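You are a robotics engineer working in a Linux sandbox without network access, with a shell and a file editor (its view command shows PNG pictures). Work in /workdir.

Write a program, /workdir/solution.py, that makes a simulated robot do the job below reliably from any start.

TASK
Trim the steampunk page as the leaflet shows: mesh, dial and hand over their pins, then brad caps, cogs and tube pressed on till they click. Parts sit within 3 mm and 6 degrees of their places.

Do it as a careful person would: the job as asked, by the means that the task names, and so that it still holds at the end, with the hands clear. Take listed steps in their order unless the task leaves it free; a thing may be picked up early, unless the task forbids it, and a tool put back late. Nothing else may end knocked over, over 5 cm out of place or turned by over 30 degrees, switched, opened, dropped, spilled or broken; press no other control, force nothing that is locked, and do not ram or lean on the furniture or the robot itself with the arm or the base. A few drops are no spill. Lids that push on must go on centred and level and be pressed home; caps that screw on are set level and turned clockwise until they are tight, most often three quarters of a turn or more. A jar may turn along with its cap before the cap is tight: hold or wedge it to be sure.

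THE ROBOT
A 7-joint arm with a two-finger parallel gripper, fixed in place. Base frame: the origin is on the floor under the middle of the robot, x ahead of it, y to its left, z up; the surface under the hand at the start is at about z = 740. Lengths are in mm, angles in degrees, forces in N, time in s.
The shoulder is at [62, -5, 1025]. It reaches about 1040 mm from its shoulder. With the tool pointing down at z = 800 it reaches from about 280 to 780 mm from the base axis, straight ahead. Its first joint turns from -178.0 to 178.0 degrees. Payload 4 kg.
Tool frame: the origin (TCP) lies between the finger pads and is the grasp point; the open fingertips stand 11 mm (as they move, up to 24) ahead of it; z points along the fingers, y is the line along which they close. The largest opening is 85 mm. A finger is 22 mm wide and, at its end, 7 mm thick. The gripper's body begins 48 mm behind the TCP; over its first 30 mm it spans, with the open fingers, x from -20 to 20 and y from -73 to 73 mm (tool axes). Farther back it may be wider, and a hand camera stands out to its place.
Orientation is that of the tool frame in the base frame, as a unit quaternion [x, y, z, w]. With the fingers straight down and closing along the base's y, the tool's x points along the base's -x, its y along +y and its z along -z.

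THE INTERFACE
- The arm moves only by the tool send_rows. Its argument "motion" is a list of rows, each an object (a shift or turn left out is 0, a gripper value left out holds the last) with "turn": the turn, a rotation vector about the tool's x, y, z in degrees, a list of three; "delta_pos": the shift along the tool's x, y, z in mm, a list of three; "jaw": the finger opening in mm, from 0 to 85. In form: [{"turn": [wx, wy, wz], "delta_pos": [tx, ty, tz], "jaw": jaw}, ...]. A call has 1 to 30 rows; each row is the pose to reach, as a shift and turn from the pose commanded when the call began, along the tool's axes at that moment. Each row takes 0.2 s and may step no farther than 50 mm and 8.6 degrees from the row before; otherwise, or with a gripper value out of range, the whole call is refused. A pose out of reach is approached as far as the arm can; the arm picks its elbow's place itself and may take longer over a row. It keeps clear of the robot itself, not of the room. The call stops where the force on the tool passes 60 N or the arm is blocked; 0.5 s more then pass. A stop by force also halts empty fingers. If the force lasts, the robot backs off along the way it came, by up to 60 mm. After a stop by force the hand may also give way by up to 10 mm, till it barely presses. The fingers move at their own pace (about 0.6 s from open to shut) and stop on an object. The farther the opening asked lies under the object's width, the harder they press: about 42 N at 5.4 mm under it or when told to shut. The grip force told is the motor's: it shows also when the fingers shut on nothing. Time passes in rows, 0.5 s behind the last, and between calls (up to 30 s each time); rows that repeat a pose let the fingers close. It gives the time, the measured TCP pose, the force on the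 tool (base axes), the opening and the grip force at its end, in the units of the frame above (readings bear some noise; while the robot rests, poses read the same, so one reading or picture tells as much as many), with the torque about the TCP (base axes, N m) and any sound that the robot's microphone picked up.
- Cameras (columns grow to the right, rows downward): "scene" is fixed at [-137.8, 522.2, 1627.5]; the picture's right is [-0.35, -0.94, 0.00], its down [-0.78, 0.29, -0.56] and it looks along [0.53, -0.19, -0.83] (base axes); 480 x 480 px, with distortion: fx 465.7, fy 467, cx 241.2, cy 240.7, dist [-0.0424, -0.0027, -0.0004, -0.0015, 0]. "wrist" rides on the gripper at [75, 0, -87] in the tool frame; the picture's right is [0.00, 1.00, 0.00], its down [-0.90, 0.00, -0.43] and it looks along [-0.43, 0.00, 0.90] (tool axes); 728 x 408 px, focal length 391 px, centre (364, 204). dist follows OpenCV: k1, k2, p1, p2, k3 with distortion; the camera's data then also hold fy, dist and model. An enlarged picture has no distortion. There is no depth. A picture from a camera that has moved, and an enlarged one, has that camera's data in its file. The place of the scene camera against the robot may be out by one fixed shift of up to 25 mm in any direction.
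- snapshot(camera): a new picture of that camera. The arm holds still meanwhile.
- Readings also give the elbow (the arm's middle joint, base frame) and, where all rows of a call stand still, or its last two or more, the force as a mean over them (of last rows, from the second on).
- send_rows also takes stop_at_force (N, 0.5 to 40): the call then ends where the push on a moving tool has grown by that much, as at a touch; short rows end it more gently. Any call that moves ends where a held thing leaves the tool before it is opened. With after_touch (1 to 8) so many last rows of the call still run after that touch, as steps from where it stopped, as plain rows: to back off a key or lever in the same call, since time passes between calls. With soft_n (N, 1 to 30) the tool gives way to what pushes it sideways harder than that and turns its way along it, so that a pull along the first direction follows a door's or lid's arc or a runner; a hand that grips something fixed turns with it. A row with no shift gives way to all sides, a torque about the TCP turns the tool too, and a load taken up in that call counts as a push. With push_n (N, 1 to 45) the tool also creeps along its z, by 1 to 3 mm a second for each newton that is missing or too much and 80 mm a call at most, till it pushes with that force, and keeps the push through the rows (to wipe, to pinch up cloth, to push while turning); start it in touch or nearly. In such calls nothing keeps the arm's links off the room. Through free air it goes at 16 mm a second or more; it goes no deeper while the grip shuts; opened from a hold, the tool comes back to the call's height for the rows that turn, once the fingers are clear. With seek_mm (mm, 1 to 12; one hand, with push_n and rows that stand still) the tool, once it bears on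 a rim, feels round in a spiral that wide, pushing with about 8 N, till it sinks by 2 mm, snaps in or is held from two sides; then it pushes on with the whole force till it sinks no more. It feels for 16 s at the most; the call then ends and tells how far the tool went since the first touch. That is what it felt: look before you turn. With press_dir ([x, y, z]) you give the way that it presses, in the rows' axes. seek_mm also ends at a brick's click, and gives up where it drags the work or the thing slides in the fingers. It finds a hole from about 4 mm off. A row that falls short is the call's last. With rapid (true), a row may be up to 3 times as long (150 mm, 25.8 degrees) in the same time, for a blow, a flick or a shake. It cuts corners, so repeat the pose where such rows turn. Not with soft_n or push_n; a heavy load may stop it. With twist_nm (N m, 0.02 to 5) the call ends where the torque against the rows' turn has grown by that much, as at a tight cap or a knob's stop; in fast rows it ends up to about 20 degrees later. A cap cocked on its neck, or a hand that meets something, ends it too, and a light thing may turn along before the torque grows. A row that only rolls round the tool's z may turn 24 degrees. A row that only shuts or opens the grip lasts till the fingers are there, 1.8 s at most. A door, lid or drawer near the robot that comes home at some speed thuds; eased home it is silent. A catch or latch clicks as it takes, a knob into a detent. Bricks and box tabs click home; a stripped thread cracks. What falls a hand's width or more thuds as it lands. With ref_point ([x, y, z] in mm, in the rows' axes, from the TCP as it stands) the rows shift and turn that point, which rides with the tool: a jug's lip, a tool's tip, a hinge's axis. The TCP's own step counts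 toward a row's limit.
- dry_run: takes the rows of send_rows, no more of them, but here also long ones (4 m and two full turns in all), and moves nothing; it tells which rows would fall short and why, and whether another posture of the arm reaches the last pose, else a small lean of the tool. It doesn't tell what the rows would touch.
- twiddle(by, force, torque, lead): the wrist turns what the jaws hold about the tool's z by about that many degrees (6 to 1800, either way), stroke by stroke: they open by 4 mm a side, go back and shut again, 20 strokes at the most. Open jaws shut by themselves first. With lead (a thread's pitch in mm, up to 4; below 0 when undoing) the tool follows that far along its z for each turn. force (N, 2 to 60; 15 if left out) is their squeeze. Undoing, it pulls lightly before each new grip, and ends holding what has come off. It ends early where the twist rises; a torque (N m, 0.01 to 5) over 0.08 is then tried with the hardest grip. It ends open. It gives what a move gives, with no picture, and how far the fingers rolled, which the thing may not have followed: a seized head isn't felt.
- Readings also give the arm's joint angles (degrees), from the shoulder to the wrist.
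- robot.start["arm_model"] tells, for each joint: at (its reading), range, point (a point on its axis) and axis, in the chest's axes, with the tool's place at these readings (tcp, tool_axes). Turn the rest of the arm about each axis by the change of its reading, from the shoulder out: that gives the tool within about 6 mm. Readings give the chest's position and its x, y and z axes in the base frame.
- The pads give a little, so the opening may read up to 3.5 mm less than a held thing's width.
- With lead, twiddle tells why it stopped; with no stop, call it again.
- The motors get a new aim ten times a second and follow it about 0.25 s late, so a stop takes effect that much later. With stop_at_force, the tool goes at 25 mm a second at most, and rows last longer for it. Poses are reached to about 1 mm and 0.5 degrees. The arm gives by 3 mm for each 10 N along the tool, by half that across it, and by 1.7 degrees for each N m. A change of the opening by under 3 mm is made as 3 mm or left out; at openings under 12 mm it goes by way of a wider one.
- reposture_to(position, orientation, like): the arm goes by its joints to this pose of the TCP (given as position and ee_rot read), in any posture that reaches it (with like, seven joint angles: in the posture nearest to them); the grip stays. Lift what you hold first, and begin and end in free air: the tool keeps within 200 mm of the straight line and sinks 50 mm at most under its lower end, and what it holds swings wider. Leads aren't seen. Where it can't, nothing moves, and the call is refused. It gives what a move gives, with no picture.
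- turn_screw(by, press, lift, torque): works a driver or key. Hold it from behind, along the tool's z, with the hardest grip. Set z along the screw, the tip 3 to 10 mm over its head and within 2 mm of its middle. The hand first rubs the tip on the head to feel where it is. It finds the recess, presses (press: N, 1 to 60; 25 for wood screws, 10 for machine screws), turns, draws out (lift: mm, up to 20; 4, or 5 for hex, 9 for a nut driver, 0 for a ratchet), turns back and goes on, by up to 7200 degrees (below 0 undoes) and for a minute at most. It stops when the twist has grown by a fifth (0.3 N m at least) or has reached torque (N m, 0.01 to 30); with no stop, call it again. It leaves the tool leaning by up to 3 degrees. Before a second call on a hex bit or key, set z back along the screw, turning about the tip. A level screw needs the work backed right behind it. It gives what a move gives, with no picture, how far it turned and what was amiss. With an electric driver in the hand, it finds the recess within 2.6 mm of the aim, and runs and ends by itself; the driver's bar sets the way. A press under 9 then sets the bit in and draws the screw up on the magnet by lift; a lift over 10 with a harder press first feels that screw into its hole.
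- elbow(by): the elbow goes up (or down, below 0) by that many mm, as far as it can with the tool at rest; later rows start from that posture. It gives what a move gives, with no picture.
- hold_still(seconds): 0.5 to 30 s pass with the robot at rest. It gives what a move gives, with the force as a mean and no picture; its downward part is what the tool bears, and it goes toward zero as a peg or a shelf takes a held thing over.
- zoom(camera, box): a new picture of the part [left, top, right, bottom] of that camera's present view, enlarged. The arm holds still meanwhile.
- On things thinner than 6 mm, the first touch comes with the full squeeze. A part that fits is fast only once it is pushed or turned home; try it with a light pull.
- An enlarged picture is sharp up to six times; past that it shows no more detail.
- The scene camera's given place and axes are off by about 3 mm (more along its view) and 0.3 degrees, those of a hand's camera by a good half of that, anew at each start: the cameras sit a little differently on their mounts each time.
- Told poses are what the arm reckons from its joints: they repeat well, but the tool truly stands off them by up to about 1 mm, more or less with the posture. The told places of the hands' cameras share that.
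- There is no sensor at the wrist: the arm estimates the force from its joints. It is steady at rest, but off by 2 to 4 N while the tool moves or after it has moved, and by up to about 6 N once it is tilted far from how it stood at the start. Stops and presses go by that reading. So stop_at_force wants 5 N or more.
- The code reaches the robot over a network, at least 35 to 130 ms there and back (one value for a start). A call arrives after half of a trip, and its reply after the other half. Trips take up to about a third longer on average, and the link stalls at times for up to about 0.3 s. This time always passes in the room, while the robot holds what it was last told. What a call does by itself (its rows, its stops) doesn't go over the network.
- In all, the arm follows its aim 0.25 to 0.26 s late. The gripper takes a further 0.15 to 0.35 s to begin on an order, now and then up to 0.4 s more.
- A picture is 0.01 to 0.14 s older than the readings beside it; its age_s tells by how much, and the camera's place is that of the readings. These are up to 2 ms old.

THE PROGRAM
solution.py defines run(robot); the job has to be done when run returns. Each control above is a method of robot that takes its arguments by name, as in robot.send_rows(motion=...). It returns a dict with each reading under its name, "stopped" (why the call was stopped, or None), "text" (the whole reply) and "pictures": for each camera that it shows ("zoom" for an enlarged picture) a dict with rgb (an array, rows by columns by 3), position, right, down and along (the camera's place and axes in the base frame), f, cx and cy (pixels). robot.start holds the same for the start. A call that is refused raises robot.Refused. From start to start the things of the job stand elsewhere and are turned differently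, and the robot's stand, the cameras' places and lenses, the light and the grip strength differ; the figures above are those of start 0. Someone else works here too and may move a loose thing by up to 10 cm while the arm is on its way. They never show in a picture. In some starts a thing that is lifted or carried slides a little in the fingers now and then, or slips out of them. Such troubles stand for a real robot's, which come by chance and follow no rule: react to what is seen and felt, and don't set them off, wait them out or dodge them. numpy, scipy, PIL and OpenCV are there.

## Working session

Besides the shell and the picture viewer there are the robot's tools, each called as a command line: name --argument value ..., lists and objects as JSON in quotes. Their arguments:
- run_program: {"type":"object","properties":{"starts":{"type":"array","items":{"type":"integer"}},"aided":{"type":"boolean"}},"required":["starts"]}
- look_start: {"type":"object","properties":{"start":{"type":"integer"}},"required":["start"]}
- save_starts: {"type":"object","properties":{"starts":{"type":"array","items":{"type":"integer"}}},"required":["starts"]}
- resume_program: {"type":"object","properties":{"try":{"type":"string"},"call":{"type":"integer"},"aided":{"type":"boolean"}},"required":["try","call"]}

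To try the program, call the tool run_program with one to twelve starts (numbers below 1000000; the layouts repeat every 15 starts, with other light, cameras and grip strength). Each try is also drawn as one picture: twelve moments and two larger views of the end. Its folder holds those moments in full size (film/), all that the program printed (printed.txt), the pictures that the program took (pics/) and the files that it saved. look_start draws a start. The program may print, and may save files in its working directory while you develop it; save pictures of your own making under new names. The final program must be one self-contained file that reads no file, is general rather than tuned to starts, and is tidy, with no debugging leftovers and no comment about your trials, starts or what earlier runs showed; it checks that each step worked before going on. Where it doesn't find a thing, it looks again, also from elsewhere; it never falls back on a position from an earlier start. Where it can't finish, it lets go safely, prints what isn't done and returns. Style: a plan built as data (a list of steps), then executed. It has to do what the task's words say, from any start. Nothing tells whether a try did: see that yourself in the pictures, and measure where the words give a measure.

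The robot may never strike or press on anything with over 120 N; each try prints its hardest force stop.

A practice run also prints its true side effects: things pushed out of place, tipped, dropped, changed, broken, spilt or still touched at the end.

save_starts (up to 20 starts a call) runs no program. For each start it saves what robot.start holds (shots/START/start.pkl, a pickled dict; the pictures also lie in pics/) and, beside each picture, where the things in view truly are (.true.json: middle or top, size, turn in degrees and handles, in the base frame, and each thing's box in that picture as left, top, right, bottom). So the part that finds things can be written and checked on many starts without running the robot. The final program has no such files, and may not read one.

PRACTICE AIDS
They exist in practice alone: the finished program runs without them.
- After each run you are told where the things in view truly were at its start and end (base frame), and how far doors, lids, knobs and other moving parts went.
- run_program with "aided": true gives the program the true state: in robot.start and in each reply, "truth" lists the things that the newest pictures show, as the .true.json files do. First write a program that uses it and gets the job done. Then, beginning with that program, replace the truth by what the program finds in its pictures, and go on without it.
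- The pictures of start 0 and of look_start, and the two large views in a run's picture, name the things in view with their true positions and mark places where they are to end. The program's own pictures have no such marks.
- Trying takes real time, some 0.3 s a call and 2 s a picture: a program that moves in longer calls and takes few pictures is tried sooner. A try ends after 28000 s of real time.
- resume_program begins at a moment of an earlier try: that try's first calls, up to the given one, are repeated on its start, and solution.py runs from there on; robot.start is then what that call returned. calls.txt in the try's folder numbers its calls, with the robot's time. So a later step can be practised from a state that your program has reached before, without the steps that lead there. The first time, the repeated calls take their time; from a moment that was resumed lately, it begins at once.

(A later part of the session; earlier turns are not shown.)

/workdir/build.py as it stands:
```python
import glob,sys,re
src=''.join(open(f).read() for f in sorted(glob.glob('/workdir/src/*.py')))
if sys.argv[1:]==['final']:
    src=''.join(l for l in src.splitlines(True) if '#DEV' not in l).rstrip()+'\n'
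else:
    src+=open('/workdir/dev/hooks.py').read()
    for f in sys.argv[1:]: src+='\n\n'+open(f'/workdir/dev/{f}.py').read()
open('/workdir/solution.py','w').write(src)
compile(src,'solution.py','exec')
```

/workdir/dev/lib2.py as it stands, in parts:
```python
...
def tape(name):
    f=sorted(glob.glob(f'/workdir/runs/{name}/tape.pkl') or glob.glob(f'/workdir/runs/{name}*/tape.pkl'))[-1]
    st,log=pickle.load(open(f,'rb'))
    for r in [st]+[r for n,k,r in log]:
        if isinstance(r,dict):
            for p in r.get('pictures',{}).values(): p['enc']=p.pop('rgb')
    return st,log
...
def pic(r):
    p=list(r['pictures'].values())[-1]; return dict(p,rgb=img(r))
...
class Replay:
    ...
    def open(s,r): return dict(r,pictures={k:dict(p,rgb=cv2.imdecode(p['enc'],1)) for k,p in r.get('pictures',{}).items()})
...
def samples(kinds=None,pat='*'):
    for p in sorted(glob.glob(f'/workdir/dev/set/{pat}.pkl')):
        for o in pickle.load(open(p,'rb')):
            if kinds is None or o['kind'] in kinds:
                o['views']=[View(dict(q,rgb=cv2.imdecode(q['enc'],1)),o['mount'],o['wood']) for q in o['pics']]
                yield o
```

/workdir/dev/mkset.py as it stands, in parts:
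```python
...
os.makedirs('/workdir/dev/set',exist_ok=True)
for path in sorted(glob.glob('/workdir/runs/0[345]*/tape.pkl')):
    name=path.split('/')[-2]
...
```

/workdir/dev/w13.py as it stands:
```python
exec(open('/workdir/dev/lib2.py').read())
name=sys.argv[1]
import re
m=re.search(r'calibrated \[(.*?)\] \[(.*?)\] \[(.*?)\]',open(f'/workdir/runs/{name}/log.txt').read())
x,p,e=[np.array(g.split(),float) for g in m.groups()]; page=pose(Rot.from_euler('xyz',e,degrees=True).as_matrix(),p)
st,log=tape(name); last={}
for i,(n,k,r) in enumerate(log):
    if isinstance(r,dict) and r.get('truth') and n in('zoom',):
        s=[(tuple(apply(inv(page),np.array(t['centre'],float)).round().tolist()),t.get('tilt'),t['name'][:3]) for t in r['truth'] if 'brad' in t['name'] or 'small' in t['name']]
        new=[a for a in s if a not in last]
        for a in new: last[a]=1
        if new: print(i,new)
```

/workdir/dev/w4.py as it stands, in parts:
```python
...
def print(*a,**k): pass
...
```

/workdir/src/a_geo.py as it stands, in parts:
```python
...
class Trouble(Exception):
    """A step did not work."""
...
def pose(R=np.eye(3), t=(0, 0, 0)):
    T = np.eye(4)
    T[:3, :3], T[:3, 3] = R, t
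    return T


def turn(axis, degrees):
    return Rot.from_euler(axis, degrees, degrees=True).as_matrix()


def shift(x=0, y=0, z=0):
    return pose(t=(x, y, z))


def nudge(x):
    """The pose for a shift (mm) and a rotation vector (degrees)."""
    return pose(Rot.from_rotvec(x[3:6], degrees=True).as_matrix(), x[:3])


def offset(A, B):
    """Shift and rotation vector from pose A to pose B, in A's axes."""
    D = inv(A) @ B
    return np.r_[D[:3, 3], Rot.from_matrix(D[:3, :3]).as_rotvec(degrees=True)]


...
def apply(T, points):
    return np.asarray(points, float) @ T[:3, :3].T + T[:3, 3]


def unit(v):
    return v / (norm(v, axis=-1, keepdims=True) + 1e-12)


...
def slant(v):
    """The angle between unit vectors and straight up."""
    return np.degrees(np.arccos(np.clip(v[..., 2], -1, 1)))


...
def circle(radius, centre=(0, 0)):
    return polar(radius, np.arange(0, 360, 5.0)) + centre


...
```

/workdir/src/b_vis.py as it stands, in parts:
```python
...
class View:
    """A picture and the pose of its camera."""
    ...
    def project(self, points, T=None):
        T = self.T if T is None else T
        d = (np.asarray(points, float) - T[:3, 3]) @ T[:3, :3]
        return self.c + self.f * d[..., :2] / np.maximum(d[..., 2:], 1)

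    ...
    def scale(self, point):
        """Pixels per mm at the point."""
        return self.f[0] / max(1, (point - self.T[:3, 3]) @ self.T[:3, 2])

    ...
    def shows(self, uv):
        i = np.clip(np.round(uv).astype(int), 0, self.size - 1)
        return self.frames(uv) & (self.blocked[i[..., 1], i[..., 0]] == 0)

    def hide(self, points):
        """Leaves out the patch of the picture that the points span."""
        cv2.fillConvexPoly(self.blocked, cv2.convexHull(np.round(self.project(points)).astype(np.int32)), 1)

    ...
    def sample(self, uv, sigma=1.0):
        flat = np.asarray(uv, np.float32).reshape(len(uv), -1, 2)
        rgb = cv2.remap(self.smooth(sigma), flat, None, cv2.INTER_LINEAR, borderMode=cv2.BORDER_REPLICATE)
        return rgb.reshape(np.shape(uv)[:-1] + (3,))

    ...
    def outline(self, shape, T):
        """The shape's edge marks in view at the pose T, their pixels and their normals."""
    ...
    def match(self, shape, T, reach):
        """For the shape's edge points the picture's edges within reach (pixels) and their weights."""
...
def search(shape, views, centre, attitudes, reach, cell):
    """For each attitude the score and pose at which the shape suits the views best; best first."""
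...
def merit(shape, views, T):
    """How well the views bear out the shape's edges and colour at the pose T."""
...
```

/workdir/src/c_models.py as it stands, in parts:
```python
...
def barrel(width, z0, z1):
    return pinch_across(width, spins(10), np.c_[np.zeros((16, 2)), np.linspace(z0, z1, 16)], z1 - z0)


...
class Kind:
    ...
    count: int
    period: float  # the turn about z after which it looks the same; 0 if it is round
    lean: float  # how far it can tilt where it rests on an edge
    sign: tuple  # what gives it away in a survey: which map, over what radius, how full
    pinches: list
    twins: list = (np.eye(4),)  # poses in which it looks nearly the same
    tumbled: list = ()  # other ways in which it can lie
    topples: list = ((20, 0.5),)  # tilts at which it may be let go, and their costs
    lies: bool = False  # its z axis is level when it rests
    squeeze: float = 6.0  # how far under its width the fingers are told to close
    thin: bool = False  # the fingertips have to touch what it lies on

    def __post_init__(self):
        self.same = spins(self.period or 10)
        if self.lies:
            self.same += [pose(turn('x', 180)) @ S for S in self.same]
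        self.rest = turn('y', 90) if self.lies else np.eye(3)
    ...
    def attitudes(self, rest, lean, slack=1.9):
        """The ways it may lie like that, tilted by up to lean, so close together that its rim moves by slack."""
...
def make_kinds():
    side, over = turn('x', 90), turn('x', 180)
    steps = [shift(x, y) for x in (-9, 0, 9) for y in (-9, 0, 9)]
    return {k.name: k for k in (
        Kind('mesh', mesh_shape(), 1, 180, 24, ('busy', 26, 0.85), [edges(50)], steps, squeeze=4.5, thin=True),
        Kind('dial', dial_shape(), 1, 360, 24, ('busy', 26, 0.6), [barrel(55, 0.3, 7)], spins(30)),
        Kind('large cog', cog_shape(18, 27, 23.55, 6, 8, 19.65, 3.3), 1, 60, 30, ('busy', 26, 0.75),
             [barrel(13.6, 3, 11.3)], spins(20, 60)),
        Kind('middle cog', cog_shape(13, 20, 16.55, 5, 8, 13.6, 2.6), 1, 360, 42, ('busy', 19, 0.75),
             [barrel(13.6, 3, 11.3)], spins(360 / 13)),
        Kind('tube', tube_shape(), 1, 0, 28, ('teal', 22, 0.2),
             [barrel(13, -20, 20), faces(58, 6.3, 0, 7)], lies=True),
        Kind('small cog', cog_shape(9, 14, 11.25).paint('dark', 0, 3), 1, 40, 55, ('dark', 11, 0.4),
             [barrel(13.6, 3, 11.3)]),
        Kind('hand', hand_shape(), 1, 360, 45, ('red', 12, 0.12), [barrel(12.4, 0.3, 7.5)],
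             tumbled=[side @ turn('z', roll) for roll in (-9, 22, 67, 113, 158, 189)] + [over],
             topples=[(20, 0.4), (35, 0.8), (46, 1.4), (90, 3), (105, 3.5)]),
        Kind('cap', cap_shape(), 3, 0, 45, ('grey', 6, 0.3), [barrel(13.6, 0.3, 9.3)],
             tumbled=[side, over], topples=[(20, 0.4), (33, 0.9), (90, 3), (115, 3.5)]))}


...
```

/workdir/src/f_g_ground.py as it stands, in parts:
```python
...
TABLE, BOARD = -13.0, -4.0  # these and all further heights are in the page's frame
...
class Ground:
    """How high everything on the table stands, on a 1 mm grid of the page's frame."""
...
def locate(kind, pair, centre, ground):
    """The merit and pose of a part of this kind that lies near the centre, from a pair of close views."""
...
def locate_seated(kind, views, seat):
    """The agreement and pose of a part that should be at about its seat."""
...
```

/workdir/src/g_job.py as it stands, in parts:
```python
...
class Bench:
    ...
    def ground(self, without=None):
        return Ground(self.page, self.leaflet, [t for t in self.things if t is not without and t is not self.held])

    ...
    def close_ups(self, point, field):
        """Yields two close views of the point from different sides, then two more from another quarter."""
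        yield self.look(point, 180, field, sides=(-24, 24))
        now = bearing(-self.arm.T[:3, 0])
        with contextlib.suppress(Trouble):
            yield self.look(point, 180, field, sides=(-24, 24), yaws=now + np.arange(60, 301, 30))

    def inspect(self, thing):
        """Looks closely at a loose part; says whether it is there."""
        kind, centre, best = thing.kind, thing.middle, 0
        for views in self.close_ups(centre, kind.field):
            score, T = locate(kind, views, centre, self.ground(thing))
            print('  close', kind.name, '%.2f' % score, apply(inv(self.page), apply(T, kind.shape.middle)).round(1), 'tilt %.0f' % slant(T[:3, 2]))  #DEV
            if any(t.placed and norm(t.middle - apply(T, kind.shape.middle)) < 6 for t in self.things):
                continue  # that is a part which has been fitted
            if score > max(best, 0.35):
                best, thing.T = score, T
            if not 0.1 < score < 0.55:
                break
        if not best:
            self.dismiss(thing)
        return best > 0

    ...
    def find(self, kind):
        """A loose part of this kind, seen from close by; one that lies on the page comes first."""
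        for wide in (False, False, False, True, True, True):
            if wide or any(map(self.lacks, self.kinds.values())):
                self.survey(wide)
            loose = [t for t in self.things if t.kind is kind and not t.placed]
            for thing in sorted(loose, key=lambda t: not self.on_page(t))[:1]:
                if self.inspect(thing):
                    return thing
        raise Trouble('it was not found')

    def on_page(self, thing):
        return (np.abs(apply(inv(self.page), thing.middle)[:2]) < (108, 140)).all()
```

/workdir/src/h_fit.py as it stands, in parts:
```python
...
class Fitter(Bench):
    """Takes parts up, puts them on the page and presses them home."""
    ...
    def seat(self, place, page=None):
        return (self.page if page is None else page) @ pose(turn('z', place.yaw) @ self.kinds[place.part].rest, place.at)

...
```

```bash
cd /workdir; sed -i "s#glob.glob('/workdir/runs/0\[345\]\*/tape.pkl')#glob.glob('/workdir/runs/%s*/tape.pkl'%sys.argv[1])#" dev/mkset.py; OMP_NUM_THREADS=1 python dev/mkset.py 057; cat > dev/w14.py <<'E'
exec(open('/workdir/dev/lib2.py').read())
K=make_kinds()
for o in samples(sys.argv[1].split(','),sys.argv[2]):
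    t=o['truth']; at=apply(inv(o['page']),np.array(t['centre'],float))
    on=(np.abs(at[:2])<(100,130)).all()
    if o['kind']=='cap' and not on: continue
    if o['kind']=='cap' and at[2]>15: continue
    g=Ground(o['page'],[(-330,240),(330,240)])
    names=['cap']+(['small cog','middle cog','large cog'] if o['kind']=='cap' else [o['kind']])
    print(o['run'],o['i'],o['kind'],at.round(),t.get('tilt'),*['%s %.2f'%(n[:3],locate(K[n],o['views'],o['aim'],g)[0]) for n in names],flush=True)
E
(OMP_NUM_THREADS=1 timeout 500 python dev/w14.py cap '*' >/tmp/a.txt & OMP_NUM_THREADS=1 timeout 500 python dev/w14.py "small cog,middle cog,large cog" '*' > /tmp/b.txt; wait); echo; cat /tmp/a.txt /tmp/b.txt | sed 's/_start/ /'
```

```text
057_start1 9 5; 057_start12 7 2; 057_start14 12 6; 057_start166 10 6; 057_start170 27 8; 057_start3 8 3; 057_start52 11 5; 057_start9 9 3; 
036 43 350 cap [ 23. -25.   5.] 0 cap 0.88 sma 0.17 mid 0.23 lar 0.20
036 55 279 cap [98. 13. 10.] 0 cap 0.86 sma 0.24 mid 0.29 lar 0.27
036 55 344 cap [ 80. -17.   6.] 0 cap 0.91 sma 0.37 mid 0.29 lar 0.24
048 46 249 cap [ -66. -117.    7.] 87 cap 0.70 sma 0.17 mid 0.22 lar 0.21
048 46 253 cap [ -66. -117.    7.] 87 cap 0.67 sma 0.21 mid 0.23 lar 0.19
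048 50 606 cap [-2. -7.  6.] 167 cap 0.82 sma 0.23 mid 0.22 lar 0.19
048 54 486 cap [16. 93.  7.] 87 cap 0.78 sma 0.30 mid 0.32 lar 0.27
048 54 490 cap [16. 93.  7.] 87 cap 0.72 sma 0.31 mid 0.31 lar 0.27
048 57 258 cap [ 81. -26.   6.] 0 cap 0.93 sma 0.30 mid 0.21 lar 0.16
048 57 326 cap [ 58. -45.   7.] 87 cap 0.74 sma 0.07 mid 0.19 lar 0.17
057 1 205 cap [-42. -85.   6.] 0 cap 0.91 sma 0.29 mid 0.20 lar 0.23
057 1 239 cap [64.  4.  7.] 87 cap 0.74 sma 0.23 mid 0.22 lar 0.18
057 12 89 cap [ 1. 46.  7.] 87 cap 0.81 sma 0.29 mid 0.26 lar 0.13
057 12 152 cap [65. 16.  6.] 0 cap 0.91 sma 0.32 mid 0.29 lar 0.25
057 12 213 cap [48. 51.  6.] 0 cap 0.87 sma 0.35 mid 0.29 lar 0.24
057 14 239 cap [81. 51.  7.] 87 cap 0.73 sma 0.11 mid 0.15 lar 0.17
057 166 92 cap [87. 14.  6.] 0 cap 0.87 sma 0.24 mid 0.25 lar 0.27
057 166 125 cap [ 78. -46.   7.] 87 cap 0.78 sma 0.26 mid 0.28 lar 0.24
057 166 173 cap [20. -4.  7.] 87 cap 0.71 sma 0.26 mid 0.27 lar -0.03
057 166 220 cap [ 55. -21.   6.] 163 cap 0.87 sma 0.32 mid 0.35 lar 0.26
057 166 265 cap [ -34. -109.    7.] 87 cap 0.81 sma 0.17 mid 0.31 lar 0.28
057 170 147 cap [-10. -92.   7.] 87 cap 0.65 sma 0.11 mid 0.19 lar 0.15
057 170 371 cap [42. 46.  7.] 87 cap 0.65 sma 0.16 mid 0.16 lar 0.15
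057 3 220 cap [-38.  72.   7.] 87 cap 0.82 sma 0.23 mid 0.14 lar 0.16
057 52 58 cap [-67. -34.   6.] 0 cap 0.94 sma 0.38 mid 0.23 lar 0.23
057 52 90 cap [-38.  86.   6.] 0 cap 0.96 sma 0.36 mid 0.30 lar 0.26
057 52 119 cap [ 48. 120.   7.] 149 cap 0.82 sma 0.21 mid 0.27 lar 0.23
036 43 383 large cog [-155. -153.    1.] 17 cap 0.24 lar 0.77
036 43 410 large cog [-103. -141.    4.] 12 cap 0.20 lar 0.80
036 43 447 middle cog [-199.  -47.    2.] 0 cap 0.25 mid 0.83
036 43 472 middle cog [-85. -42.   9.] 9 cap 0.33 mid 0.77
036 43 507 small cog [-142.  -82.    2.] 0 cap 0.51 sma 0.70
036 43 534 small cog [-80. -61.   8.] 9 cap 0.40 sma 0.63
036 55 443 large cog [-284.  -30.    3.] 0 cap 0.31 lar 0.84
036 55 468 large cog [-226.  -36.    3.] 0 cap 0.28 lar 0.82
036 55 507 middle cog [-301. -102.    3.] 0 cap 0.41 mid 0.87
036 55 532 middle cog [-173.  -76.    3.] 0 cap 0.36 mid 0.85
036 55 565 small cog [-213.  -98.    3.] 0 cap 0.61 sma 0.77
036 55 589 small cog [-15. -37.   7.] 0 cap 0.61 sma 0.80
039 102 228 large cog [-164. -164.   -1.] 12 cap 0.16 lar 0.82
039 102 240 large cog [-164. -164.   -1.] 12 cap 0.08 lar 0.80
039 102 275 middle cog [-270.   -8.    3.] 0 cap 0.30 mid 0.87
039 102 312 small cog [-235. -121.    3.] 0 cap 0.51 sma 0.70
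048 46 445 large cog [ 164. -117.    3.] 0 cap 0.28 lar 0.83
048 46 474 large cog [113. -97.   8.] 13 cap 0.06 lar 0.83
048 46 510 middle cog [-193. -106.    3.] 0 cap 0.38 mid 0.92
048 46 534 middle cog [-174.  -99.    3.] 0 cap 0.41 mid 0.92
048 46 571 small cog [  24. -155.   -1.] 25 cap 0.52 sma 0.73
048 46 601 small cog [  24. -131.   11.] 0 cap 0.62 sma 0.77
048 50 678 large cog [-271.  -15.    3.] 0 cap 0.21 lar 0.87
048 50 705 large cog [-174.  -31.    3.] 0 cap 0.19 lar 0.79
048 50 743 middle cog [-192. -155.   -0.] 19 cap 0.20 mid 0.78
048 50 771 middle cog [-110. -108.    5.] 7 cap 0.24 mid 0.86
048 50 806 small cog [-318. -136.   -1.] 29 cap 0.57 sma 0.68
048 50 830 small cog [-118.  -68.    3.] 0 cap 0.54 sma 0.67
048 54 434 small cog [-123. -150.    1.] 40 cap 0.47 sma 0.57
048 54 439 small cog [-123. -150.    1.] 40 cap 0.42 sma 0.44
048 54 539 large cog [-256. -126.    3.] 0 cap 0.26 lar 0.86
048 54 567 large cog [-195. -117.    3.] 0 cap 0.25 lar 0.79
048 54 603 middle cog [-329.  -90.   -6.] 0 cap 0.32 mid 0.89
048 54 630 middle cog [-178.  -68.    3.] 0 cap 0.30 mid 0.80
048 54 666 small cog [-76. -61.   7.] 0 cap 0.56 sma 0.72
048 54 690 small cog [-48. -51.   7.] 0 cap 0.57 sma 0.71
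048 57 424 large cog [-164. -165.   -1.] 12 cap 0.03 lar 0.81
048 57 461 large cog [ -74. -123.   12.] 17 cap 0.21 lar 0.78
048 57 495 middle cog [-270.  -10.    3.] 0 cap 0.26 mid 0.85
048 57 553 middle cog [-160.  -18.    3.] 0 cap 0.27 mid 0.85
048 57 590 small cog [-235. -122.    3.] 0 cap 0.47 sma 0.72
048 57 615 small cog [-109.  -77.    9.] 31 cap 0.53 sma 0.68
054 144 295 large cog [-256. -127.    3.] 0 cap 0.23 lar 0.85
054 144 331 middle cog [-329.  -91.   -6.] 0 cap 0.32 mid 0.85
054 144 357 middle cog [-89.  36.  11.] 5 cap 0.37 mid 0.82
054 144 393 small cog [-123. -151.    0.] 39 cap 0.41 sma 0.50
054 144 397 small cog [-123. -151.    0.] 39 cap 0.46 sma 0.55
054 144 427 small cog [ 45. -17.  10.] 0 cap 0.52 sma 0.54
055 125 284 large cog [-272.  -14.    4.] 0 cap 0.20 lar 0.84
055 125 341 middle cog [-192. -154.    0.] 19 cap 0.26 mid 0.81
055 125 422 small cog [-319. -135.   -0.] 29 cap 0.57 sma 0.67
055 144 347 large cog [-256. -127.    3.] 0 cap 0.20 lar 0.85
055 144 403 middle cog [-329.  -91.   -6.] 0 cap 0.31 mid 0.83
055 144 483 small cog [-123. -151.    0.] 39 cap 0.48 sma 0.53
055 144 487 small cog [-123. -151.    0.] 39 cap 0.42 sma 0.55
055 148 286 large cog [-155. -153.    1.] 17 cap 0.23 lar 0.79
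055 148 342 middle cog [-199.  -47.    3.] 0 cap 0.31 mid 0.87
055 148 372 middle cog [-262.  -73.    3.] 0 cap 0.37 mid 0.92
055 148 427 small cog [-143.  -82.    4.] 0 cap 0.58 sma 0.71
055 9 268 large cog [-255. -127.    2.] 0 cap 0.27 lar 0.81
055 9 325 middle cog [-328.  -91.   -7.] 0 cap 0.37 mid 0.81
055 9 403 small cog [-122. -151.    0.] 40 cap 0.52 sma 0.53
057 170 199 small cog [-319. -135.   -1.] 29 cap 0.51 sma 0.64
057 170 203 small cog [-319. -135.   -1.] 29 cap 0.40 sma 0.65
057 170 237 small cog [ 133. -115.    3.] 130 cap 0.22 sma -0.11
057 170 241 small cog [ 133. -115.    3.] 130 cap 0.13 sma -0.02
057 170 290 small cog [ 133. -115.    3.] 130 cap 0.25 sma -0.05
057 170 295 small cog [ 133. -115.    3.] 130 cap 0.17 sma 0.03
057 170 388 small cog [ 133. -115.    3.] 130 cap 0.12 sma -0.17
057 170 392 small cog [ 133. -115.    3.] 130 cap 0.20 sma 0.03
057 170 408 small cog [ 133. -115.    3.] 130 cap 0.30 sma -0.12
057 170 412 small cog [ 133. -115.    3.] 130 cap 0.15 sma -0.03
057 170 464 small cog [ 133. -115.    3.] 130 cap 0.28 sma 0.03
057 170 468 small cog [ 133. -115.    3.] 130 cap 0.19 sma 0.03
057 9 90 small cog [-122. -151.    1.] 41 cap 0.50 sma 0.51
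057 9 95 small cog [-122. -151.    1.] 41 cap 0.36 sma 0.45
```

```bash
cd /workdir; python - <<'E'
p='src/c_models.py'; s=open(p).read()
s=s.replace("""    lies: bool = False  # its z axis""","""    doubles: list = ()  # kinds that may be mistaken for it, and by how much they then match better
    lies: bool = False  # its z axis""")
s=s.replace("""('dark', 11, 0.4),
             [barrel(13.6, 3, 11.3)]),""","""('dark', 11, 0.4),
             [barrel(13.6, 3, 11.3)], doubles=[('cap', 0.2)]),""")
s=s.replace("""tumbled=[side, over], topples=[(20, 0.4), (33, 0.9), (90, 3), (115, 3.5)]))}""","""tumbled=[side, over], topples=[(20, 0.4), (33, 0.9), (90, 3), (115, 3.5)],
             doubles=[(size + ' cog', -0.2) for size in ('small', 'middle', 'large')]))}""")
open(p,'w').write(s)
p='src/g_job.py'; s=open(p).read()
old=s[s.index("        kind, centre, best = thing.kind, thing.middle, 0"):s.index("            if not 0.1 < score < 0.55:")]
new='''        kind, centre, ground, best = thing.kind, thing.middle, self.ground(thing), 0
        for views in self.close_ups(centre, kind.field):
            score, T = locate(kind, views, centre, ground)
            print('  close', kind.name, '%.2f' % score, apply(inv(self.page), apply(T, kind.shape.middle)).round(1), 'tilt %.0f' % slant(T[:3, 2]))  #DEV
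            if any(t.placed and norm(t.middle - apply(T, kind.shape.middle)) < 6 for t in self.things):
                continue  # that is a part which has been fitted
            if any(locate(self.kinds[name], views, centre, ground)[0] > max(0.35, score + lead)
                   for name, lead in kind.doubles):
                print('  DOUBLE')  #DEV
                best = 0
                break
            if score > max(best, 0.35):
                best, thing.T = score, T
'''
s=s.replace(old,new)
s=s.replace('''                if self.inspect(thing):
                    return thing
        raise Trouble('it was not found')''','''                if self.inspect(thing):
                    return thing
            for other in [t for t in self.things if not t.placed and kind.name in dict(t.kind.doubles)]:
                self.inspect(other)  # it may be the missing part
        raise Trouble('it was not found')''')
open(p,'w').write(s)
E
cat dev/x9.py dev/x3.py
```

```text
_attach, _planted = Fitter.attach, set()
def attach(self, place):
    if place.part in ('small cog', 'middle cog') or (place.part == 'cap' and place.at[1] < 0):
        if place not in _planted:
            _planted.add(place); kind = self.kinds[place.part]
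            cap = [t for t in self.things if t.placed and t.kind.name == 'cap'][0]
            self.things = [t for t in self.things if t.placed or t.kind is not kind]
            self.things.append(Thing(kind, pose(self.page[:3, :3], cap.middle - kind.shape.middle)))
            self.glances[1:] = []
            print('PLANTED', place.part)
    return _attach(self, place)
Fitter.attach = attach
_put_on, _follow, _dropped = Fitter.put_on, Arm.follow, set()
def put_on(self, place, grip):
    rng = np.random.default_rng(int(abs(self.page[0, 3] * 1000)) + len(_log))
    if place not in _dropped:
        _dropped.add(place); self.arm.drop = rng.uniform(0.05, 0.9)
    return _put_on(self, place, grip)
def follow(self, path, jaw=None, **o):
    if getattr(self, 'drop', None) and len(path) > 3 and norm(path[-1][:2, 3] - self.aim[:2, 3]) > 15:
        path = path[:30]; k = max(0, int(self.drop * (len(path) - 2)) - 2); self.drop = None
        rows = [dict(delta_pos=x[:3].tolist(), turn=x[3:].tolist()) for x in (offset(self.aim, T) for T in path)]
        for r in rows[k:]: r['jaw'] = self.width + 4
        print('DROP row', k, 'of', len(rows))
        return self.note(self.robot.send_rows(motion=rows), path[-1])
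    return _follow(self, path, jaw, **o)
Fitter.put_on, Arm.follow = put_on, follow
```

```bash
cd /workdir; cat > dev/x11.py <<'E'
_attach, _planted = Fitter.attach, []
def attach(self, place):
    if place.part == 'cap' and not _planted:
        _planted.append(1); K = self.kinds
        caps = [t for t in self.things if t.kind.name == 'cap' and not t.placed]
        cogs = [t for t in self.things if t.kind.name == 'small cog']
        if caps and cogs:
            a, b = caps[0], cogs[0]
            a.T, b.T = b.T @ shift(z=2), a.T
            print('PLANTED swap')
    return _attach(self, place)
Fitter.attach = attach
E
python build.py x11 x3 main
```

```text
(no output)
```

run_program --starts '[170,9,5,2,11,13]' --aided true

```text
start 170: the program ran to its end; ended at 1657 s after 875 calls; force stops 0; side effects: none; picture: runs/058_start170/film.png
truly, at the start (base frame, mm): stiffened mesh patch middle [308.0, 647.0, 758.0], turned -45.0 degrees; pocket watch dial middle [607.0, 392.0, 753.0], turned 102.0 degrees; red watch hand middle [612.0, 468.0, 745.0], turned -40.0 degrees; silver brad cap middle [530.0, 210.0, 755.0], turned 95.0 degrees; silver brad cap middle [491.0, 195.0, 755.0], turned 126.0 degrees; silver brad cap middle [433.0, 311.0, 755.0], turned -141.0 degrees; large page cog middle [176.0, 665.0, 756.0], turned -110.0 degrees; middle page cog middle [133.0, 510.0, 753.0], turned 15.0 degrees; small page cog middle [57.0, 613.0, 752.0], turned -172.0 degrees; teal glitter tube middle [282.0, 812.0, 747.0], turned 148.0 degrees
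truly, at the end (base frame, mm): stiffened mesh patch middle [368.0, 545.0, 754.0], turned -45.0 degrees; pocket watch dial middle [456.0, 506.0, 757.0], turned -45.0 degrees; red watch hand middle [458.0, 505.0, 765.0], turned 30.0 degrees; silver brad cap middle [450.0, 500.0, 775.0], turned 9.0 degrees; silver brad cap middle [393.0, 571.0, 761.0], turned -81.0 degrees; silver brad cap middle [342.0, 520.0, 761.0], turned 132.0 degrees; large page cog middle [364.0, 400.0, 762.0], turned 135.0 degrees; middle page cog middle [364.0, 448.0, 762.0], turned -45.0 degrees; small page cog middle [398.0, 442.0, 762.0], turned 35.0 degrees; teal glitter tube middle [284.0, 455.0, 764.0], turned -45.0 degrees; mesh-printed board page middle [378.0, 485.0, 763.0], turned -45.0 degrees; page project board middle [378.0, 484.0, 748.0], turned -45.0 degrees; page leaflet middle [639.0, 683.0, 873.0], turned -28.0 degrees

start 9: the program ran to its end; ended at 1249 s after 628 calls; force stops 0; side effects: none; picture: runs/058_start9/film.png
truly, at the start (base frame, mm): stiffened mesh patch middle [237.0, 647.0, 758.0], turned -45.0 degrees; pocket watch dial middle [526.0, 441.0, 753.0], turned 152.0 degrees; red watch hand middle [489.0, 376.0, 753.0], turned -43.0 degrees; silver brad cap middle [187.0, 373.0, 746.0], turned 23.0 degrees; silver brad cap middle [480.0, 299.0, 755.0], turned 127.0 degrees; silver brad cap middle [433.0, 319.0, 755.0], turned 180.0 degrees; large page cog middle [37.0, 576.0, 756.0], turned -136.0 degrees; middle page cog middle [11.0, 653.0, 747.0], turned 143.0 degrees; small page cog middle [114.0, 465.0, 754.0], turned 72.0 degrees; teal glitter tube middle [235.0, 829.0, 747.0], turned 177.0 degrees; mesh-printed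 board page middle [308.0, 484.0, 763.0], turned -45.0 degrees; page project board middle [308.0, 484.0, 748.0], turned -45.0 degrees
truly, at the end (base frame, mm): stiffened mesh patch middle [297.0, 545.0, 754.0], turned -45.0 degrees; pocket watch dial middle [385.0, 505.0, 757.0], turned -45.0 degrees; red watch hand middle [388.0, 499.0, 765.0], turned -12.0 degrees; silver brad cap middle [137.0, 439.0, 747.0], turned 32.0 degrees; silver brad cap middle [380.0, 500.0, 775.0], turned 59.0 degrees; silver brad cap middle [323.0, 570.0, 761.0], turned -14.0 degrees; small page cog middle [114.0, 465.0, 754.0], turned 71.0 degrees; teal glitter tube middle [235.0, 829.0, 747.0], turned 177.0 degrees; mesh-printed board page middle [308.0, 485.0, 763.0], turned -45.0 degrees; page project board middle [308.0, 484.0, 748.0], turned -45.0 degrees; page leaflet middle [433.0, 798.0, 873.0], turned -46.0 degrees

start 5: the program ran to its end; ended at 1438 s after 778 calls; force stops 0; side effects: none; picture: runs/058_start5/film.png
truly, at the start (base frame, mm): stiffened mesh patch middle [308.0, 647.0, 758.0], turned -45.0 degrees; pocket watch dial middle [607.0, 392.0, 753.0], turned 102.0 degrees; red watch hand middle [612.0, 468.0, 745.0], turned -40.0 degrees; silver brad cap middle [530.0, 210.0, 755.0], turned 95.0 degrees; silver brad cap middle [491.0, 195.0, 755.0], turned 126.0 degrees; silver brad cap middle [433.0, 311.0, 755.0], turned -141.0 degrees; large page cog middle [176.0, 665.0, 756.0], turned -110.0 degrees; middle page cog middle [133.0, 510.0, 753.0], turned 15.0 degrees; small page cog middle [57.0, 613.0, 752.0], turned -172.0 degrees; teal glitter tube middle [282.0, 812.0, 747.0], turned 148.0 degrees; mesh-printed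 board page middle [378.0, 484.0, 763.0], turned -45.0 degrees; page project board middle [378.0, 484.0, 748.0], turned -45.0 degrees
truly, at the end (base frame, mm): stiffened mesh patch middle [368.0, 544.0, 754.0], turned -45.0 degrees; pocket watch dial middle [455.0, 504.0, 757.0], turned -46.0 degrees; red watch hand middle [459.0, 497.0, 765.0], turned -16.0 degrees; silver brad cap middle [342.0, 519.0, 761.0], turned -30.0 degrees; silver brad cap middle [450.0, 500.0, 775.0], turned 39.0 degrees; silver brad cap middle [393.0, 570.0, 761.0], turned 133.0 degrees; large page cog middle [364.0, 399.0, 762.0], turned 135.0 degrees; middle page cog middle [364.0, 447.0, 762.0], turned -46.0 degrees; small page cog middle [398.0, 441.0, 762.0], turned 35.0 degrees; teal glitter tube middle [283.0, 454.0, 764.0], turned -45.0 degrees; mesh-printed board page middle [378.0, 484.0, 763.0], turned -45.0 degrees; page project board middle [378.0, 484.0, 748.0], turned -45.0 degrees; page leaflet middle [639.0, 683.0, 873.0], turned -28.0 degrees

start 2: the program ran to its end; ended at 1288 s after 692 calls; force stops 0; side effects: none; picture: runs/058_start2/film.png
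truly, at the start (base frame, mm): stiffened mesh patch middle [272.0, 612.0, 758.0], turned -45.0 degrees; pocket watch dial middle [551.0, 367.0, 753.0], turned 84.0 degrees; red watch hand middle [638.0, 353.0, 753.0], turned 33.0 degrees; silver brad cap middle [288.0, 271.0, 746.0], turned 141.0 degrees; silver brad cap middle [371.0, 297.0, 755.0], turned -173.0 degrees; silver brad cap middle [338.0, 253.0, 755.0], turned 146.0 degrees; large page cog middle [117.0, 526.0, 756.0], turned 95.0 degrees; middle page cog middle [27.0, 591.0, 752.0], turned -79.0 degrees; small page cog middle [212.0, 628.0, 756.0], turned 122.0 degrees; teal glitter tube middle [169.0, 801.0, 747.0], turned -143.0 degrees; mesh-printed board page middle [343.0, 449.0, 763.0], turned -45.0 degrees; page project board middle [343.0, 449.0, 748.0], turned -45.0 degrees
truly, at the end (base frame, mm): stiffened mesh patch middle [333.0, 510.0, 754.0], turned -45.0 degrees; pocket watch dial middle [420.0, 470.0, 757.0], turned -45.0 degrees; red watch hand middle [424.0, 463.0, 765.0], turned -17.0 degrees; silver brad cap middle [307.0, 484.0, 761.0], turned 51.0 degrees; silver brad cap middle [415.0, 465.0, 775.0], turned 83.0 degrees; silver brad cap middle [358.0, 535.0, 761.0], turned 152.0 degrees; large page cog middle [329.0, 365.0, 762.0], turned 75.0 degrees; middle page cog middle [329.0, 412.0, 762.0], turned -45.0 degrees; small page cog middle [363.0, 406.0, 762.0], turned 75.0 degrees; teal glitter tube middle [248.0, 420.0, 764.0], turned 135.0 degrees; mesh-printed board page middle [343.0, 449.0, 763.0], turned -45.0 degrees; page project board middle [343.0, 449.0, 748.0], turned -45.0 degrees; page leaflet middle [569.0, 700.0, 873.0], turned -62.0 degrees

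start 11: the program ran to its end; ended at 1407 s after 748 calls; force stops 0; side effects: none; picture: runs/058_start11/film.png
truly, at the start (base frame, mm): stiffened mesh patch middle [525.0, 240.0, 758.0], turned -90.0 degrees; pocket watch dial middle [573.0, -217.0, 753.0], turned 157.0 degrees; red watch hand middle [619.0, 90.0, 745.0], turned -67.0 degrees; silver brad cap middle [477.0, -41.0, 755.0], turned 100.0 degrees; silver brad cap middle [284.0, -51.0, 747.0], turned 75.0 degrees; silver brad cap middle [301.0, 32.0, 746.0], turned 57.0 degrees; large page cog middle [434.0, 398.0, 753.0], turned -9.0 degrees; middle page cog middle [368.0, 357.0, 756.0], turned 87.0 degrees; small page cog middle [303.0, 343.0, 752.0], turned 104.0 degrees; teal glitter tube middle [603.0, 359.0, 756.0], turned 53.0 degrees; mesh-printed board page middle [460.0, 75.0, 763.0], turned -90.0 degrees; page project board middle [460.0, 75.0, 748.0], turned -90.0 degrees; page leaflet middle [787.0, 74.0, 873.0], turned -80.0 degrees
truly, at the end (base frame, mm): stiffened mesh patch middle [496.0, 125.0, 754.0], turned -90.0 degrees; pocket watch dial middle [529.0, 35.0, 757.0], turned -90.0 degrees; red watch hand middle [527.0, 27.0, 765.0], turned -59.0 degrees; silver brad cap middle [522.0, 35.0, 775.0], turned 69.0 degrees; silver brad cap middle [459.0, 125.0, 761.0], turned -9.0 degrees; silver brad cap middle [531.0, 125.0, 761.0], turned -45.0 degrees; large page cog middle [390.0, 25.0, 762.0], turned 150.0 degrees; middle page cog middle [424.0, 59.0, 762.0], turned -91.0 degrees; small page cog middle [444.0, 30.0, 762.0], turned -170.0 degrees; teal glitter tube middle [372.0, 121.0, 764.0], turned 90.0 degrees; mesh-printed board page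 middle [460.0, 75.0, 763.0], turned -90.0 degrees; page project board middle [460.0, 75.0, 748.0], turned -90.0 degrees; page leaflet middle [787.0, 74.0, 873.0], turned -80.0 degrees

start 13: the program ran to its end; ended at 1403 s after 751 calls; force stops 0; side effects: none; picture: runs/058_start13/film.png
truly, at the start (base frame, mm): stiffened mesh patch middle [237.0, 718.0, 758.0], turned -45.0 degrees; pocket watch dial middle [509.0, 454.0, 753.0], turned 36.0 degrees; red watch hand middle [604.0, 473.0, 744.0], turned -57.0 degrees; silver brad cap middle [402.0, 296.0, 755.0], turned -166.0 degrees; silver brad cap middle [407.0, 465.0, 755.0], turned -155.0 degrees; silver brad cap middle [192.0, 438.0, 746.0], turned 146.0 degrees; large page cog middle [90.0, 557.0, 754.0], turned 62.0 degrees; middle page cog middle [134.0, 663.0, 756.0], turned 81.0 degrees; small page cog middle [149.0, 598.0, 756.0], turned -67.0 degrees; teal glitter tube middle [107.0, 824.0, 747.0], turned 62.0 degrees; mesh-printed board page middle [308.0, 555.0, 763.0], turned -45.0 degrees; page project board middle [308.0, 555.0, 748.0], turned -45.0 degrees
truly, at the end (base frame, mm): stiffened mesh patch middle [297.0, 615.0, 754.0], turned -45.0 degrees; pocket watch dial middle [385.0, 577.0, 757.0], turned -45.0 degrees; red watch hand middle [388.0, 569.0, 765.0], turned -15.0 degrees; silver brad cap middle [380.0, 571.0, 775.0], turned 103.0 degrees; silver brad cap middle [272.0, 590.0, 761.0], turned 132.0 degrees; silver brad cap middle [323.0, 641.0, 761.0], turned 72.0 degrees; large page cog middle [293.0, 471.0, 762.0], turned 15.0 degrees; middle page cog middle [293.0, 518.0, 762.0], turned -46.0 degrees; small page cog middle [327.0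, 512.0, 762.0], turned -85.0 degrees; teal glitter tube middle [213.0, 526.0, 764.0], turned -45.0 degrees; mesh-printed board page middle [308.0, 556.0, 763.0], turned -45.0 degrees; page project board middle [308.0, 555.0, 748.0], turned -45.0 degrees; page leaflet middle [592.0, 733.0, 873.0], turned -38.0 degrees
```

```bash
cd /workdir; for s in 170 9 5 2 11 13; do echo "== $s"; grep "TROUBLE\|Stopped\|Not done\|trimmed\|DOUBLE\|PLANT" runs/058_start$s/log.txt | grep -v slipped | tr '\n' ';'; echo; done; echo; sed -n '/== attach tube/,$p' runs/058_start170/log.txt | grep -v "seen\|elbow" | tail -60 | cut -c1-150
```

```text
== 170
PLANTED swap; DOUBLE; DOUBLE;TROUBLE it has moved;The page is trimmed.;
== 9
PLANTED swap; DOUBLE; DOUBLE;TROUBLE there is no way to take it;TROUBLE there is no way to take it;TROUBLE there is no way to take it;TROUBLE there is no way to take it;TROUBLE there is no way to take it;TROUBLE there is no way to take it; DOUBLE;TROUBLE there is no way to take it;Stopped: cap: there is no way to take it;Not done: cap, large cog, middle cog, small cog, tube;
== 5
PLANTED swap; DOUBLE; DOUBLE;The page is trimmed.;
== 2
PLANTED swap; DOUBLE; DOUBLE;The page is trimmed.;
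== 11
PLANTED swap; DOUBLE; DOUBLE; DOUBLE;The page is trimmed.;
== 13
PLANTED swap; DOUBLE; DOUBLE;The page is trimmed.;

== attach tube 1500.3 250
 close tube 0.78 [-298.8 164.7 -6.1] tilt 90
 grip cost 1.51 ((30.0), (0.0), (69), ([4.1, 0.2, 0. ]), (1.1), (9.0))
 pre 0.71 [ 0.1 -0. 0.1 0. 0. -0. ]
 gripped [-0.2 -0.3 0.1 0.1 0.2 -0.3] 58.0 29.9 [-0.2, -0.2, 1.7]
DROP row 0 of 10
TROUBLE it slipped out of the fingers
 close tube 0.83 [-251.4 101. 2.9] tilt 90
 grip cost 1.12 ((14.0), (10.0), (24), ([0.2, 0.9, 7.3]), (1.6), (0.7))
 pre 0.87 [ 0.1 0.3 -0.1 0.1 0. -0. ]
 gripped [-0. -0.4 -0.1 0.1 -0.2 0.1] 13.6 30.4 [0.4, 0.8, 0.5]
 gauge 0.83 [-0.1 -0.2 -0.7] [0.4 0.1 0. ]
 down [ 0.4 0.1 -0.1] [-1.5, 0.4, 2.1]
 check 0.76 [ 0. 0. -0.1] [-0.4 -0.2 -0. ] [-0.5 0.2 -0.1] [0.75]
 touch [ 0.2 0.3 -0.8] [1.6, -0.7, 5.0]
 push 10 [-0.2 -0.1 -0.2] [1.5, -1.6, 10.3]
 ! snap [0.6, -2.9, 18.9]
 push 17 [-0. 0.2 -0.3] [0.6, -2.9, 18.9]
 eased [0.6 1.1 0.3] [1.4, 0.1, 1.5]
== point hand 1612.3 257
 check 0.40 [-0.7 0. 0.3] [-3.7 3.7 -0.8] [ 0.2 0.1 -0.2] [0.01]
== final 1616.1 258
 check 0.81 [ 0.3 -0.2 -0.6] [-0. -0.2 0.1] [-0.3 0.3 -0.3] [0.61 0.74]
 check 0.86 [ 0.2 -0.1 0.2] [-0.2 -0.4 0.1] [-0.2 0.1 -0.4] [0.77 0.79]
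 check 0.42 [-0. -0.4 0.3] [-3.4 -0.8 1.6] [-0.5 -0. -0.5] [-0.01]
 check 0.75 [ 0.1 -0. 0.3] [ 0.3 -0.5 -0. ] [-0.3 0.1 -0.3] [0.72]
 check 0.68 [-0. -0.1 -0.4] [-0.3 -1.2 0. ] [-0. 0.5 -0.3] [0.64]
 check 0.72 [ 0.1 -0.1 -0.4] [-0.3 -0.9 0. ] [-0.3 0. -0.4] [0.7]
 check 0.81 [ 0. 0.1 -0.1] [-0.1 0.1 -0.1] [-0.8 -0.4 -0. ] [0.57 0.81]
 check 0.82 [0. 0. 0.2] [-0.1 0.1 -0. ] [-0.5 -0.3 -0.1] [0.71 0.81]
 check 0.66 [-0. 0. -0.1] [ 0.1 0.2 -0.1] [-0.6 -0.2 -0.2] [0.67]
 check 0.79 [-0.1 0.1 0.5] [-0.5 0.1 -0. ] [-0.7 0.1 -0.2] [0.69]
The page is trimmed.
```

```bash
cd /workdir; sed -n '/== attach cap/,$p' runs/058_start9/log.txt | grep -v "elbow\|seen tube\|seen large\|seen middle\|push\|eased\|touch" | awk '/== attach cap/{n++} n>=3' | cut -c1-130 | head -90; python dev/w13.py 058_start9
```

```text
== attach cap 854.1 190
 close cap 0.43 [ -33.8 -159.8 -7. ] tilt 0
 close cap 0.63 [ -32.8 -158.8 -7.1] tilt 87
 grip cost 5.00 None
 grip cost 9.00 None
 grip cost 9.00 None
TROUBLE there is no way to take it
 seen cap 0.39 [-122. -156. -7.]
 hunch small cog 0.17 [-124. -149. 3.]
 close cap 0.24 [-123.4 -151.4 0.5] tilt 32
 close cap 0.09 [-123.5 -150.9 1.5] tilt 32
 close small cog 0.47 [-123.7 -150.6 -0. ] tilt 40
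 close small cog 0.46 [-123.8 -149.9 -0.2] tilt 37
 hunch small cog 0.27 [-124. -150. 3.]
 hunch cap 0.09 [ -34. -160. -7.]
 close cap 0.67 [ -32.7 -158.8 -6.8] tilt 88
 grip cost 5.00 None
 grip cost 9.00 None
 grip cost 9.00 None
 shove 10.29 0 0.0 [[-6.7, -163.4, -12.5], [-32.7, -163.4, -12.5]] 0.0
 shoved [-0. -0.2 -0.3 -0.1 -0.1 0. ] [0.6, 2.1, -0.6]
 close cap 0.69 [ -48. -153.2 -6.8] tilt 87
 grip cost 5.00 None
 grip cost 9.00 None
 grip cost 9.00 None
 shove 11.34 0 25.0 [[-28.0, -157.8, -7.8], [-54.0, -157.9, -7.8]] -0.0
 shoved [ 0.1 0.5 -0.2 -0. -0.2 0. ] [1.3, -0.7, 1.0]
 close cap 0.61 [ -67.8 -153.1 -7.1] tilt 87
 grip cost 5.00 None
 grip cost 9.00 None
 grip cost 9.00 None
TROUBLE there is no way to take it
 hunch cap 0.15 [ -69. -154. -7.]
 hunch small cog 0.15 [-124. -149. 3.]
 close cap 0.63 [ -67.8 -153.1 -6.9] tilt 87
 grip cost 5.00 None
 grip cost 9.00 None
 grip cost 9.00 None
TROUBLE there is no way to take it
 hunch small cog 0.16 [-125. -149. 3.]
 hunch cap -0.17 [ -69. -154. -7.]
 close cap 0.62 [ -67.9 -152.9 -6.6] tilt 88
 grip cost 5.00 None
 grip cost 9.00 None
 grip cost 9.00 None
 shove 10.67 0 25.0 [[-47.9, -157.6, -7.6], [-73.9, -157.6, -7.7]] -0.0
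 shoved [ 0.2 -1.1 -0.7 0.1 0.1 -0.1] [0.7, -1.3, 0.1]
 close cap 0.66 [ -88.7 -153. -7.2] tilt 87
 grip cost 5.00 None
 grip cost 9.00 None
 grip cost 9.00 None
TROUBLE there is no way to take it
 hunch small cog 0.18 [-125. -150. 3.]
 hunch cap 0.06 [ -90. -154. -7.]
 close cap 0.63 [ -88.6 -153. -7. ] tilt 87
 grip cost 5.00 None
 grip cost 9.00 None
 grip cost 9.00 None
TROUBLE there is no way to take it
 hunch small cog 0.17 [-125. -149. 3.]
 hunch cap -0.19 [ -90. -154. -7.]
 close cap 0.62 [ -88.6 -153.1 -7.3] tilt 87
 grip cost 5.00 None
 grip cost 9.00 None
 grip cost 9.00 None
TROUBLE there is no way to take it
 seen cap 0.39 [-124. -150. 2.]
 close cap 0.48 [-123.4 -151.3 0.5] tilt 32
 DOUBLE
 hunch small cog 0.17 [-125. -150. 3.]
 hunch cap -0.51 [ -90. -154. -7.]
 close cap 0.63 [ -88.6 -153.2 -7.1] tilt 87
 grip cost 5.00 None
 grip cost 9.00 None
 grip cost 9.00 None
TROUBLE there is no way to take it
Stopped: cap: there is no way to take it
== final 1217.0 327
 check 0.86 [ 0.3 0.4 -0.5] [ 0. -0.1 -0.1] [-0.2 0.6 -0.2] [0.69 0.83]
 check 0.88 [-0.1 -0.5 0.1] [-0.2 -0.1 -0.6] [-0.2 0.6 -0.2] [0.85 0.88]
 check 0.86 [-0.3 -0.1 0.6] [-2.8 0.4 3.1] [-0.3 0.6 0. ] [0.73]
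 check 0.83 [-0. -0. 0.6] [-0.2 -0.6 0. ] [-0.2 0.6 0.2] [0.8]
 check 0.75 [ 0. -0.1 -0.1] [-0.1 0. -0. ] [-0.3 0.4 -0.2] [0.77]
Not done: cap, large cog, middle cog, small cog, tube
17 [((-5.0, -164.0, -7.0), 0, 'sil'), ((254.0, -9.0, 2.0), 0, 'sil'), ((207.0, -28.0, 2.0), 0, 'sil'), ((-122.0, -151.0, 1.0), 41, 'sma')]
267 [((-32.0, -159.0, -6.0), 87, 'sil')]
294 [((41.0, 62.0, 42.0), 1, 'sil')]
302 [((41.0, 62.0, 24.0), 0, 'sil')]
313 [((41.0, 62.0, 22.0), 0, 'sil')]
334 [((181.0, -20.0, 2.0), 0, 'sil')]
360 [((137.0, 33.0, 3.0), 87, 'sil')]
384 [((141.0, 29.0, 51.0), 34, 'sil')]
390 [((140.0, 24.0, 2.0), 0, 'sil')]
402 [((-49.0, 71.0, 28.0), 0, 'sil')]
410 [((-49.0, 72.0, 9.0), 0, 'sil')]
424 [((-49.0, 72.0, 8.0), 0, 'sil'), ((-122.0, -151.0, 1.0), 40, 'sma')]
487 [((-47.0, -153.0, -6.0), 87, 'sil')]
496 [((-67.0, -153.0, -6.0), 87, 'sil')]
538 [((-88.0, -153.0, -6.0), 87, 'sil')]
```

```bash
cd /workdir; grep -n "== \|check\|pointing\|shut" runs/058_start170/log.txt | sed -n '/attach hand/,/attach mesh/p' | cut -c1-130; cat > dev/w15.py <<'E'
exec(open('/workdir/dev/lib2.py').read())
import re
name=sys.argv[1]
m=re.search(r'calibrated \[(.*?)\] \[(.*?)\] \[(.*?)\]',open(f'/workdir/runs/{name}/log.txt').read())
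x,p,e=[np.array(g.split(),float) for g in m.groups()]; mount=nudge(x); page=pose(Rot.from_euler('xyz',e,degrees=True).as_matrix(),p)
st,log=tape(name); zs=[i for i,(n,k,r) in enumerate(log) if n=='zoom' and isinstance(r,dict)]
views=[View(pic(log[i][2]),mount) for i in zs[:5]]
bare=apply(page,[(x,y,BOARD) for x in np.r_[-300:-110:10,120:310:10] for y in range(-140,141,10)])
wood=np.median(np.vstack([v.sample(v.project(bare))[v.shows(v.project(bare))] for v in views]),0)
K=make_kinds(); k=K['hand']; seat=page@pose(turn('z',30),(40,62,8)); cap=page@shift(40,62,16); out=[]
for a,b in zip(zs,zs[1:]):
    vs=[View(pic(log[i][2]),mount,wood) for i in (a,b)]
    if abs(norm(vs[0].T[:3,3]-vs[1].T[:3,3])-146)>5 or norm(offset(vs[0].T,vs[1].T)[3:])>2: continue
    c=(vs[0].told[:3,3]+vs[1].told[:3,3])/2+180*vs[0].told[:3,:3]@(unit(np.array([math.tan(math.radians(24)),-.2,1]))*(0,1,1))
    if norm(c-apply(seat,k.shape.middle))>4 or a<int(sys.argv[2]): continue
    for v in vs: v.hide(apply(cap,K['cap'].points))
    print(a,[t['yaw'] for t in log[b][2]['truth'] if 'watch hand' in t['name']])
    for s,T in search(k.shape,vs,apply(seat,k.shape.middle),k.attitudes(k.rest,0),4,.7)[:5]: print('   search %.2f'%s,offset(seat,T).round(1))
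    s,T=locate_seated(k,vs,seat); print('  ->%.2f'%s,offset(seat,T).round(1),merit(k.shape,vs,T))
    for v in vs:
        c=v.project(seat[:3,3]); im=cv2.resize(cv2.getRectSubPix(v.rgb,(240,240),tuple(map(float,c))),None,fx=2,fy=2,interpolation=cv2.INTER_CUBIC)
        uv=v.outline(k.shape,T)[1]; w=v.match(k.shape,T,max(1.2,.25*v.scale(T[:3,3])))[-1]
        for p,x in zip(uv,w): cv2.circle(im,tuple(((p-c+120)*2).astype(int).tolist()),1,(0,255,0) if x>.25 else (0,0,255),-1)
        out.append(im)
cv2.imwrite('/tmp/w15.png',np.hstack(out[:4])[:,:,::-1])
E
OMP_NUM_THREADS=1 python dev/w15.py 058_start170 600
```

```text
91:== attach hand 358.1 77
160: check 0.81 [ 0.1 -0.3 -0. ] [-1.5 -0.9 3.2] [-0.5 -0.6 -0.4] [0.61]
161:== point hand 670.4 145
162: check 0.83 [ 0.1 -0.4 -0.2] [-1.6 -1. 3.3] [-0.4 -0.5 -0.3] [0.51]
163: check 0.82 [ 0.3 -0.3 -0.1] [-1.6 -0.7 3.1] [-0.5 -0.9 0. ] [0.6]
164: pointing -1.5 [-0.1 -0.1 0.4 0.1 0.1 0.1] [1.3, 1.5, -0.1]
165: shut 8.8 0.0 [-0.1 -0.1 0.3 0.1 0.1 0.1] [1.4, 1.5, 0.0]
166: check 0.84 [-0.4 -0.3 -0.2] [-1.7 -0.8 0.6] [-0. -0.6 -0.3] [0.44]
167:== attach cap 696.0 147
201: check 0.82 [0.4 0.1 1.3] [ 0.4 -0.7 -0. ] [-0.2 -0.5 -0.4] [0.78]
209:== attach mesh 852.5 177
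830 [30.0]
   search -0.05 [  17.3    6.8   -7.     0.     0.  -137.4]
   search -0.06 [  16.9    6.6   -5.2    0.     0.  -116.7]
   search -0.07 [  16.5    6.9   -4.6    0.     0.  -109.7]
   search -0.07 [-2.8 -3.1 -0.   0.  -0.  42.6]
   search -0.07 [  17.6    7.    -5.8    0.     0.  -123.6]
  ->0.35 [-0.4 -0.   0.1 -0.6  3.5 -2.2] -0.0422601942710264
842 [30.0]
   search -0.05 [  17.4    6.6   -5.8    0.     0.  -116.7]
   search -0.05 [  17.4    6.8   -7.     0.     0.  -137.4]
   search -0.06 [  16.3    6.8   -5.2    0.     0.  -109.7]
   search -0.07 [-2.8 -3.1 -0.   0.  -0.  42.6]
   search -0.07 [  17.7    7.    -5.8    0.     0.  -123.6]
  ->0.40 [-0.3 -0.1 -0.3 -2.  -0.8  1.5] -0.003313498496200662
```

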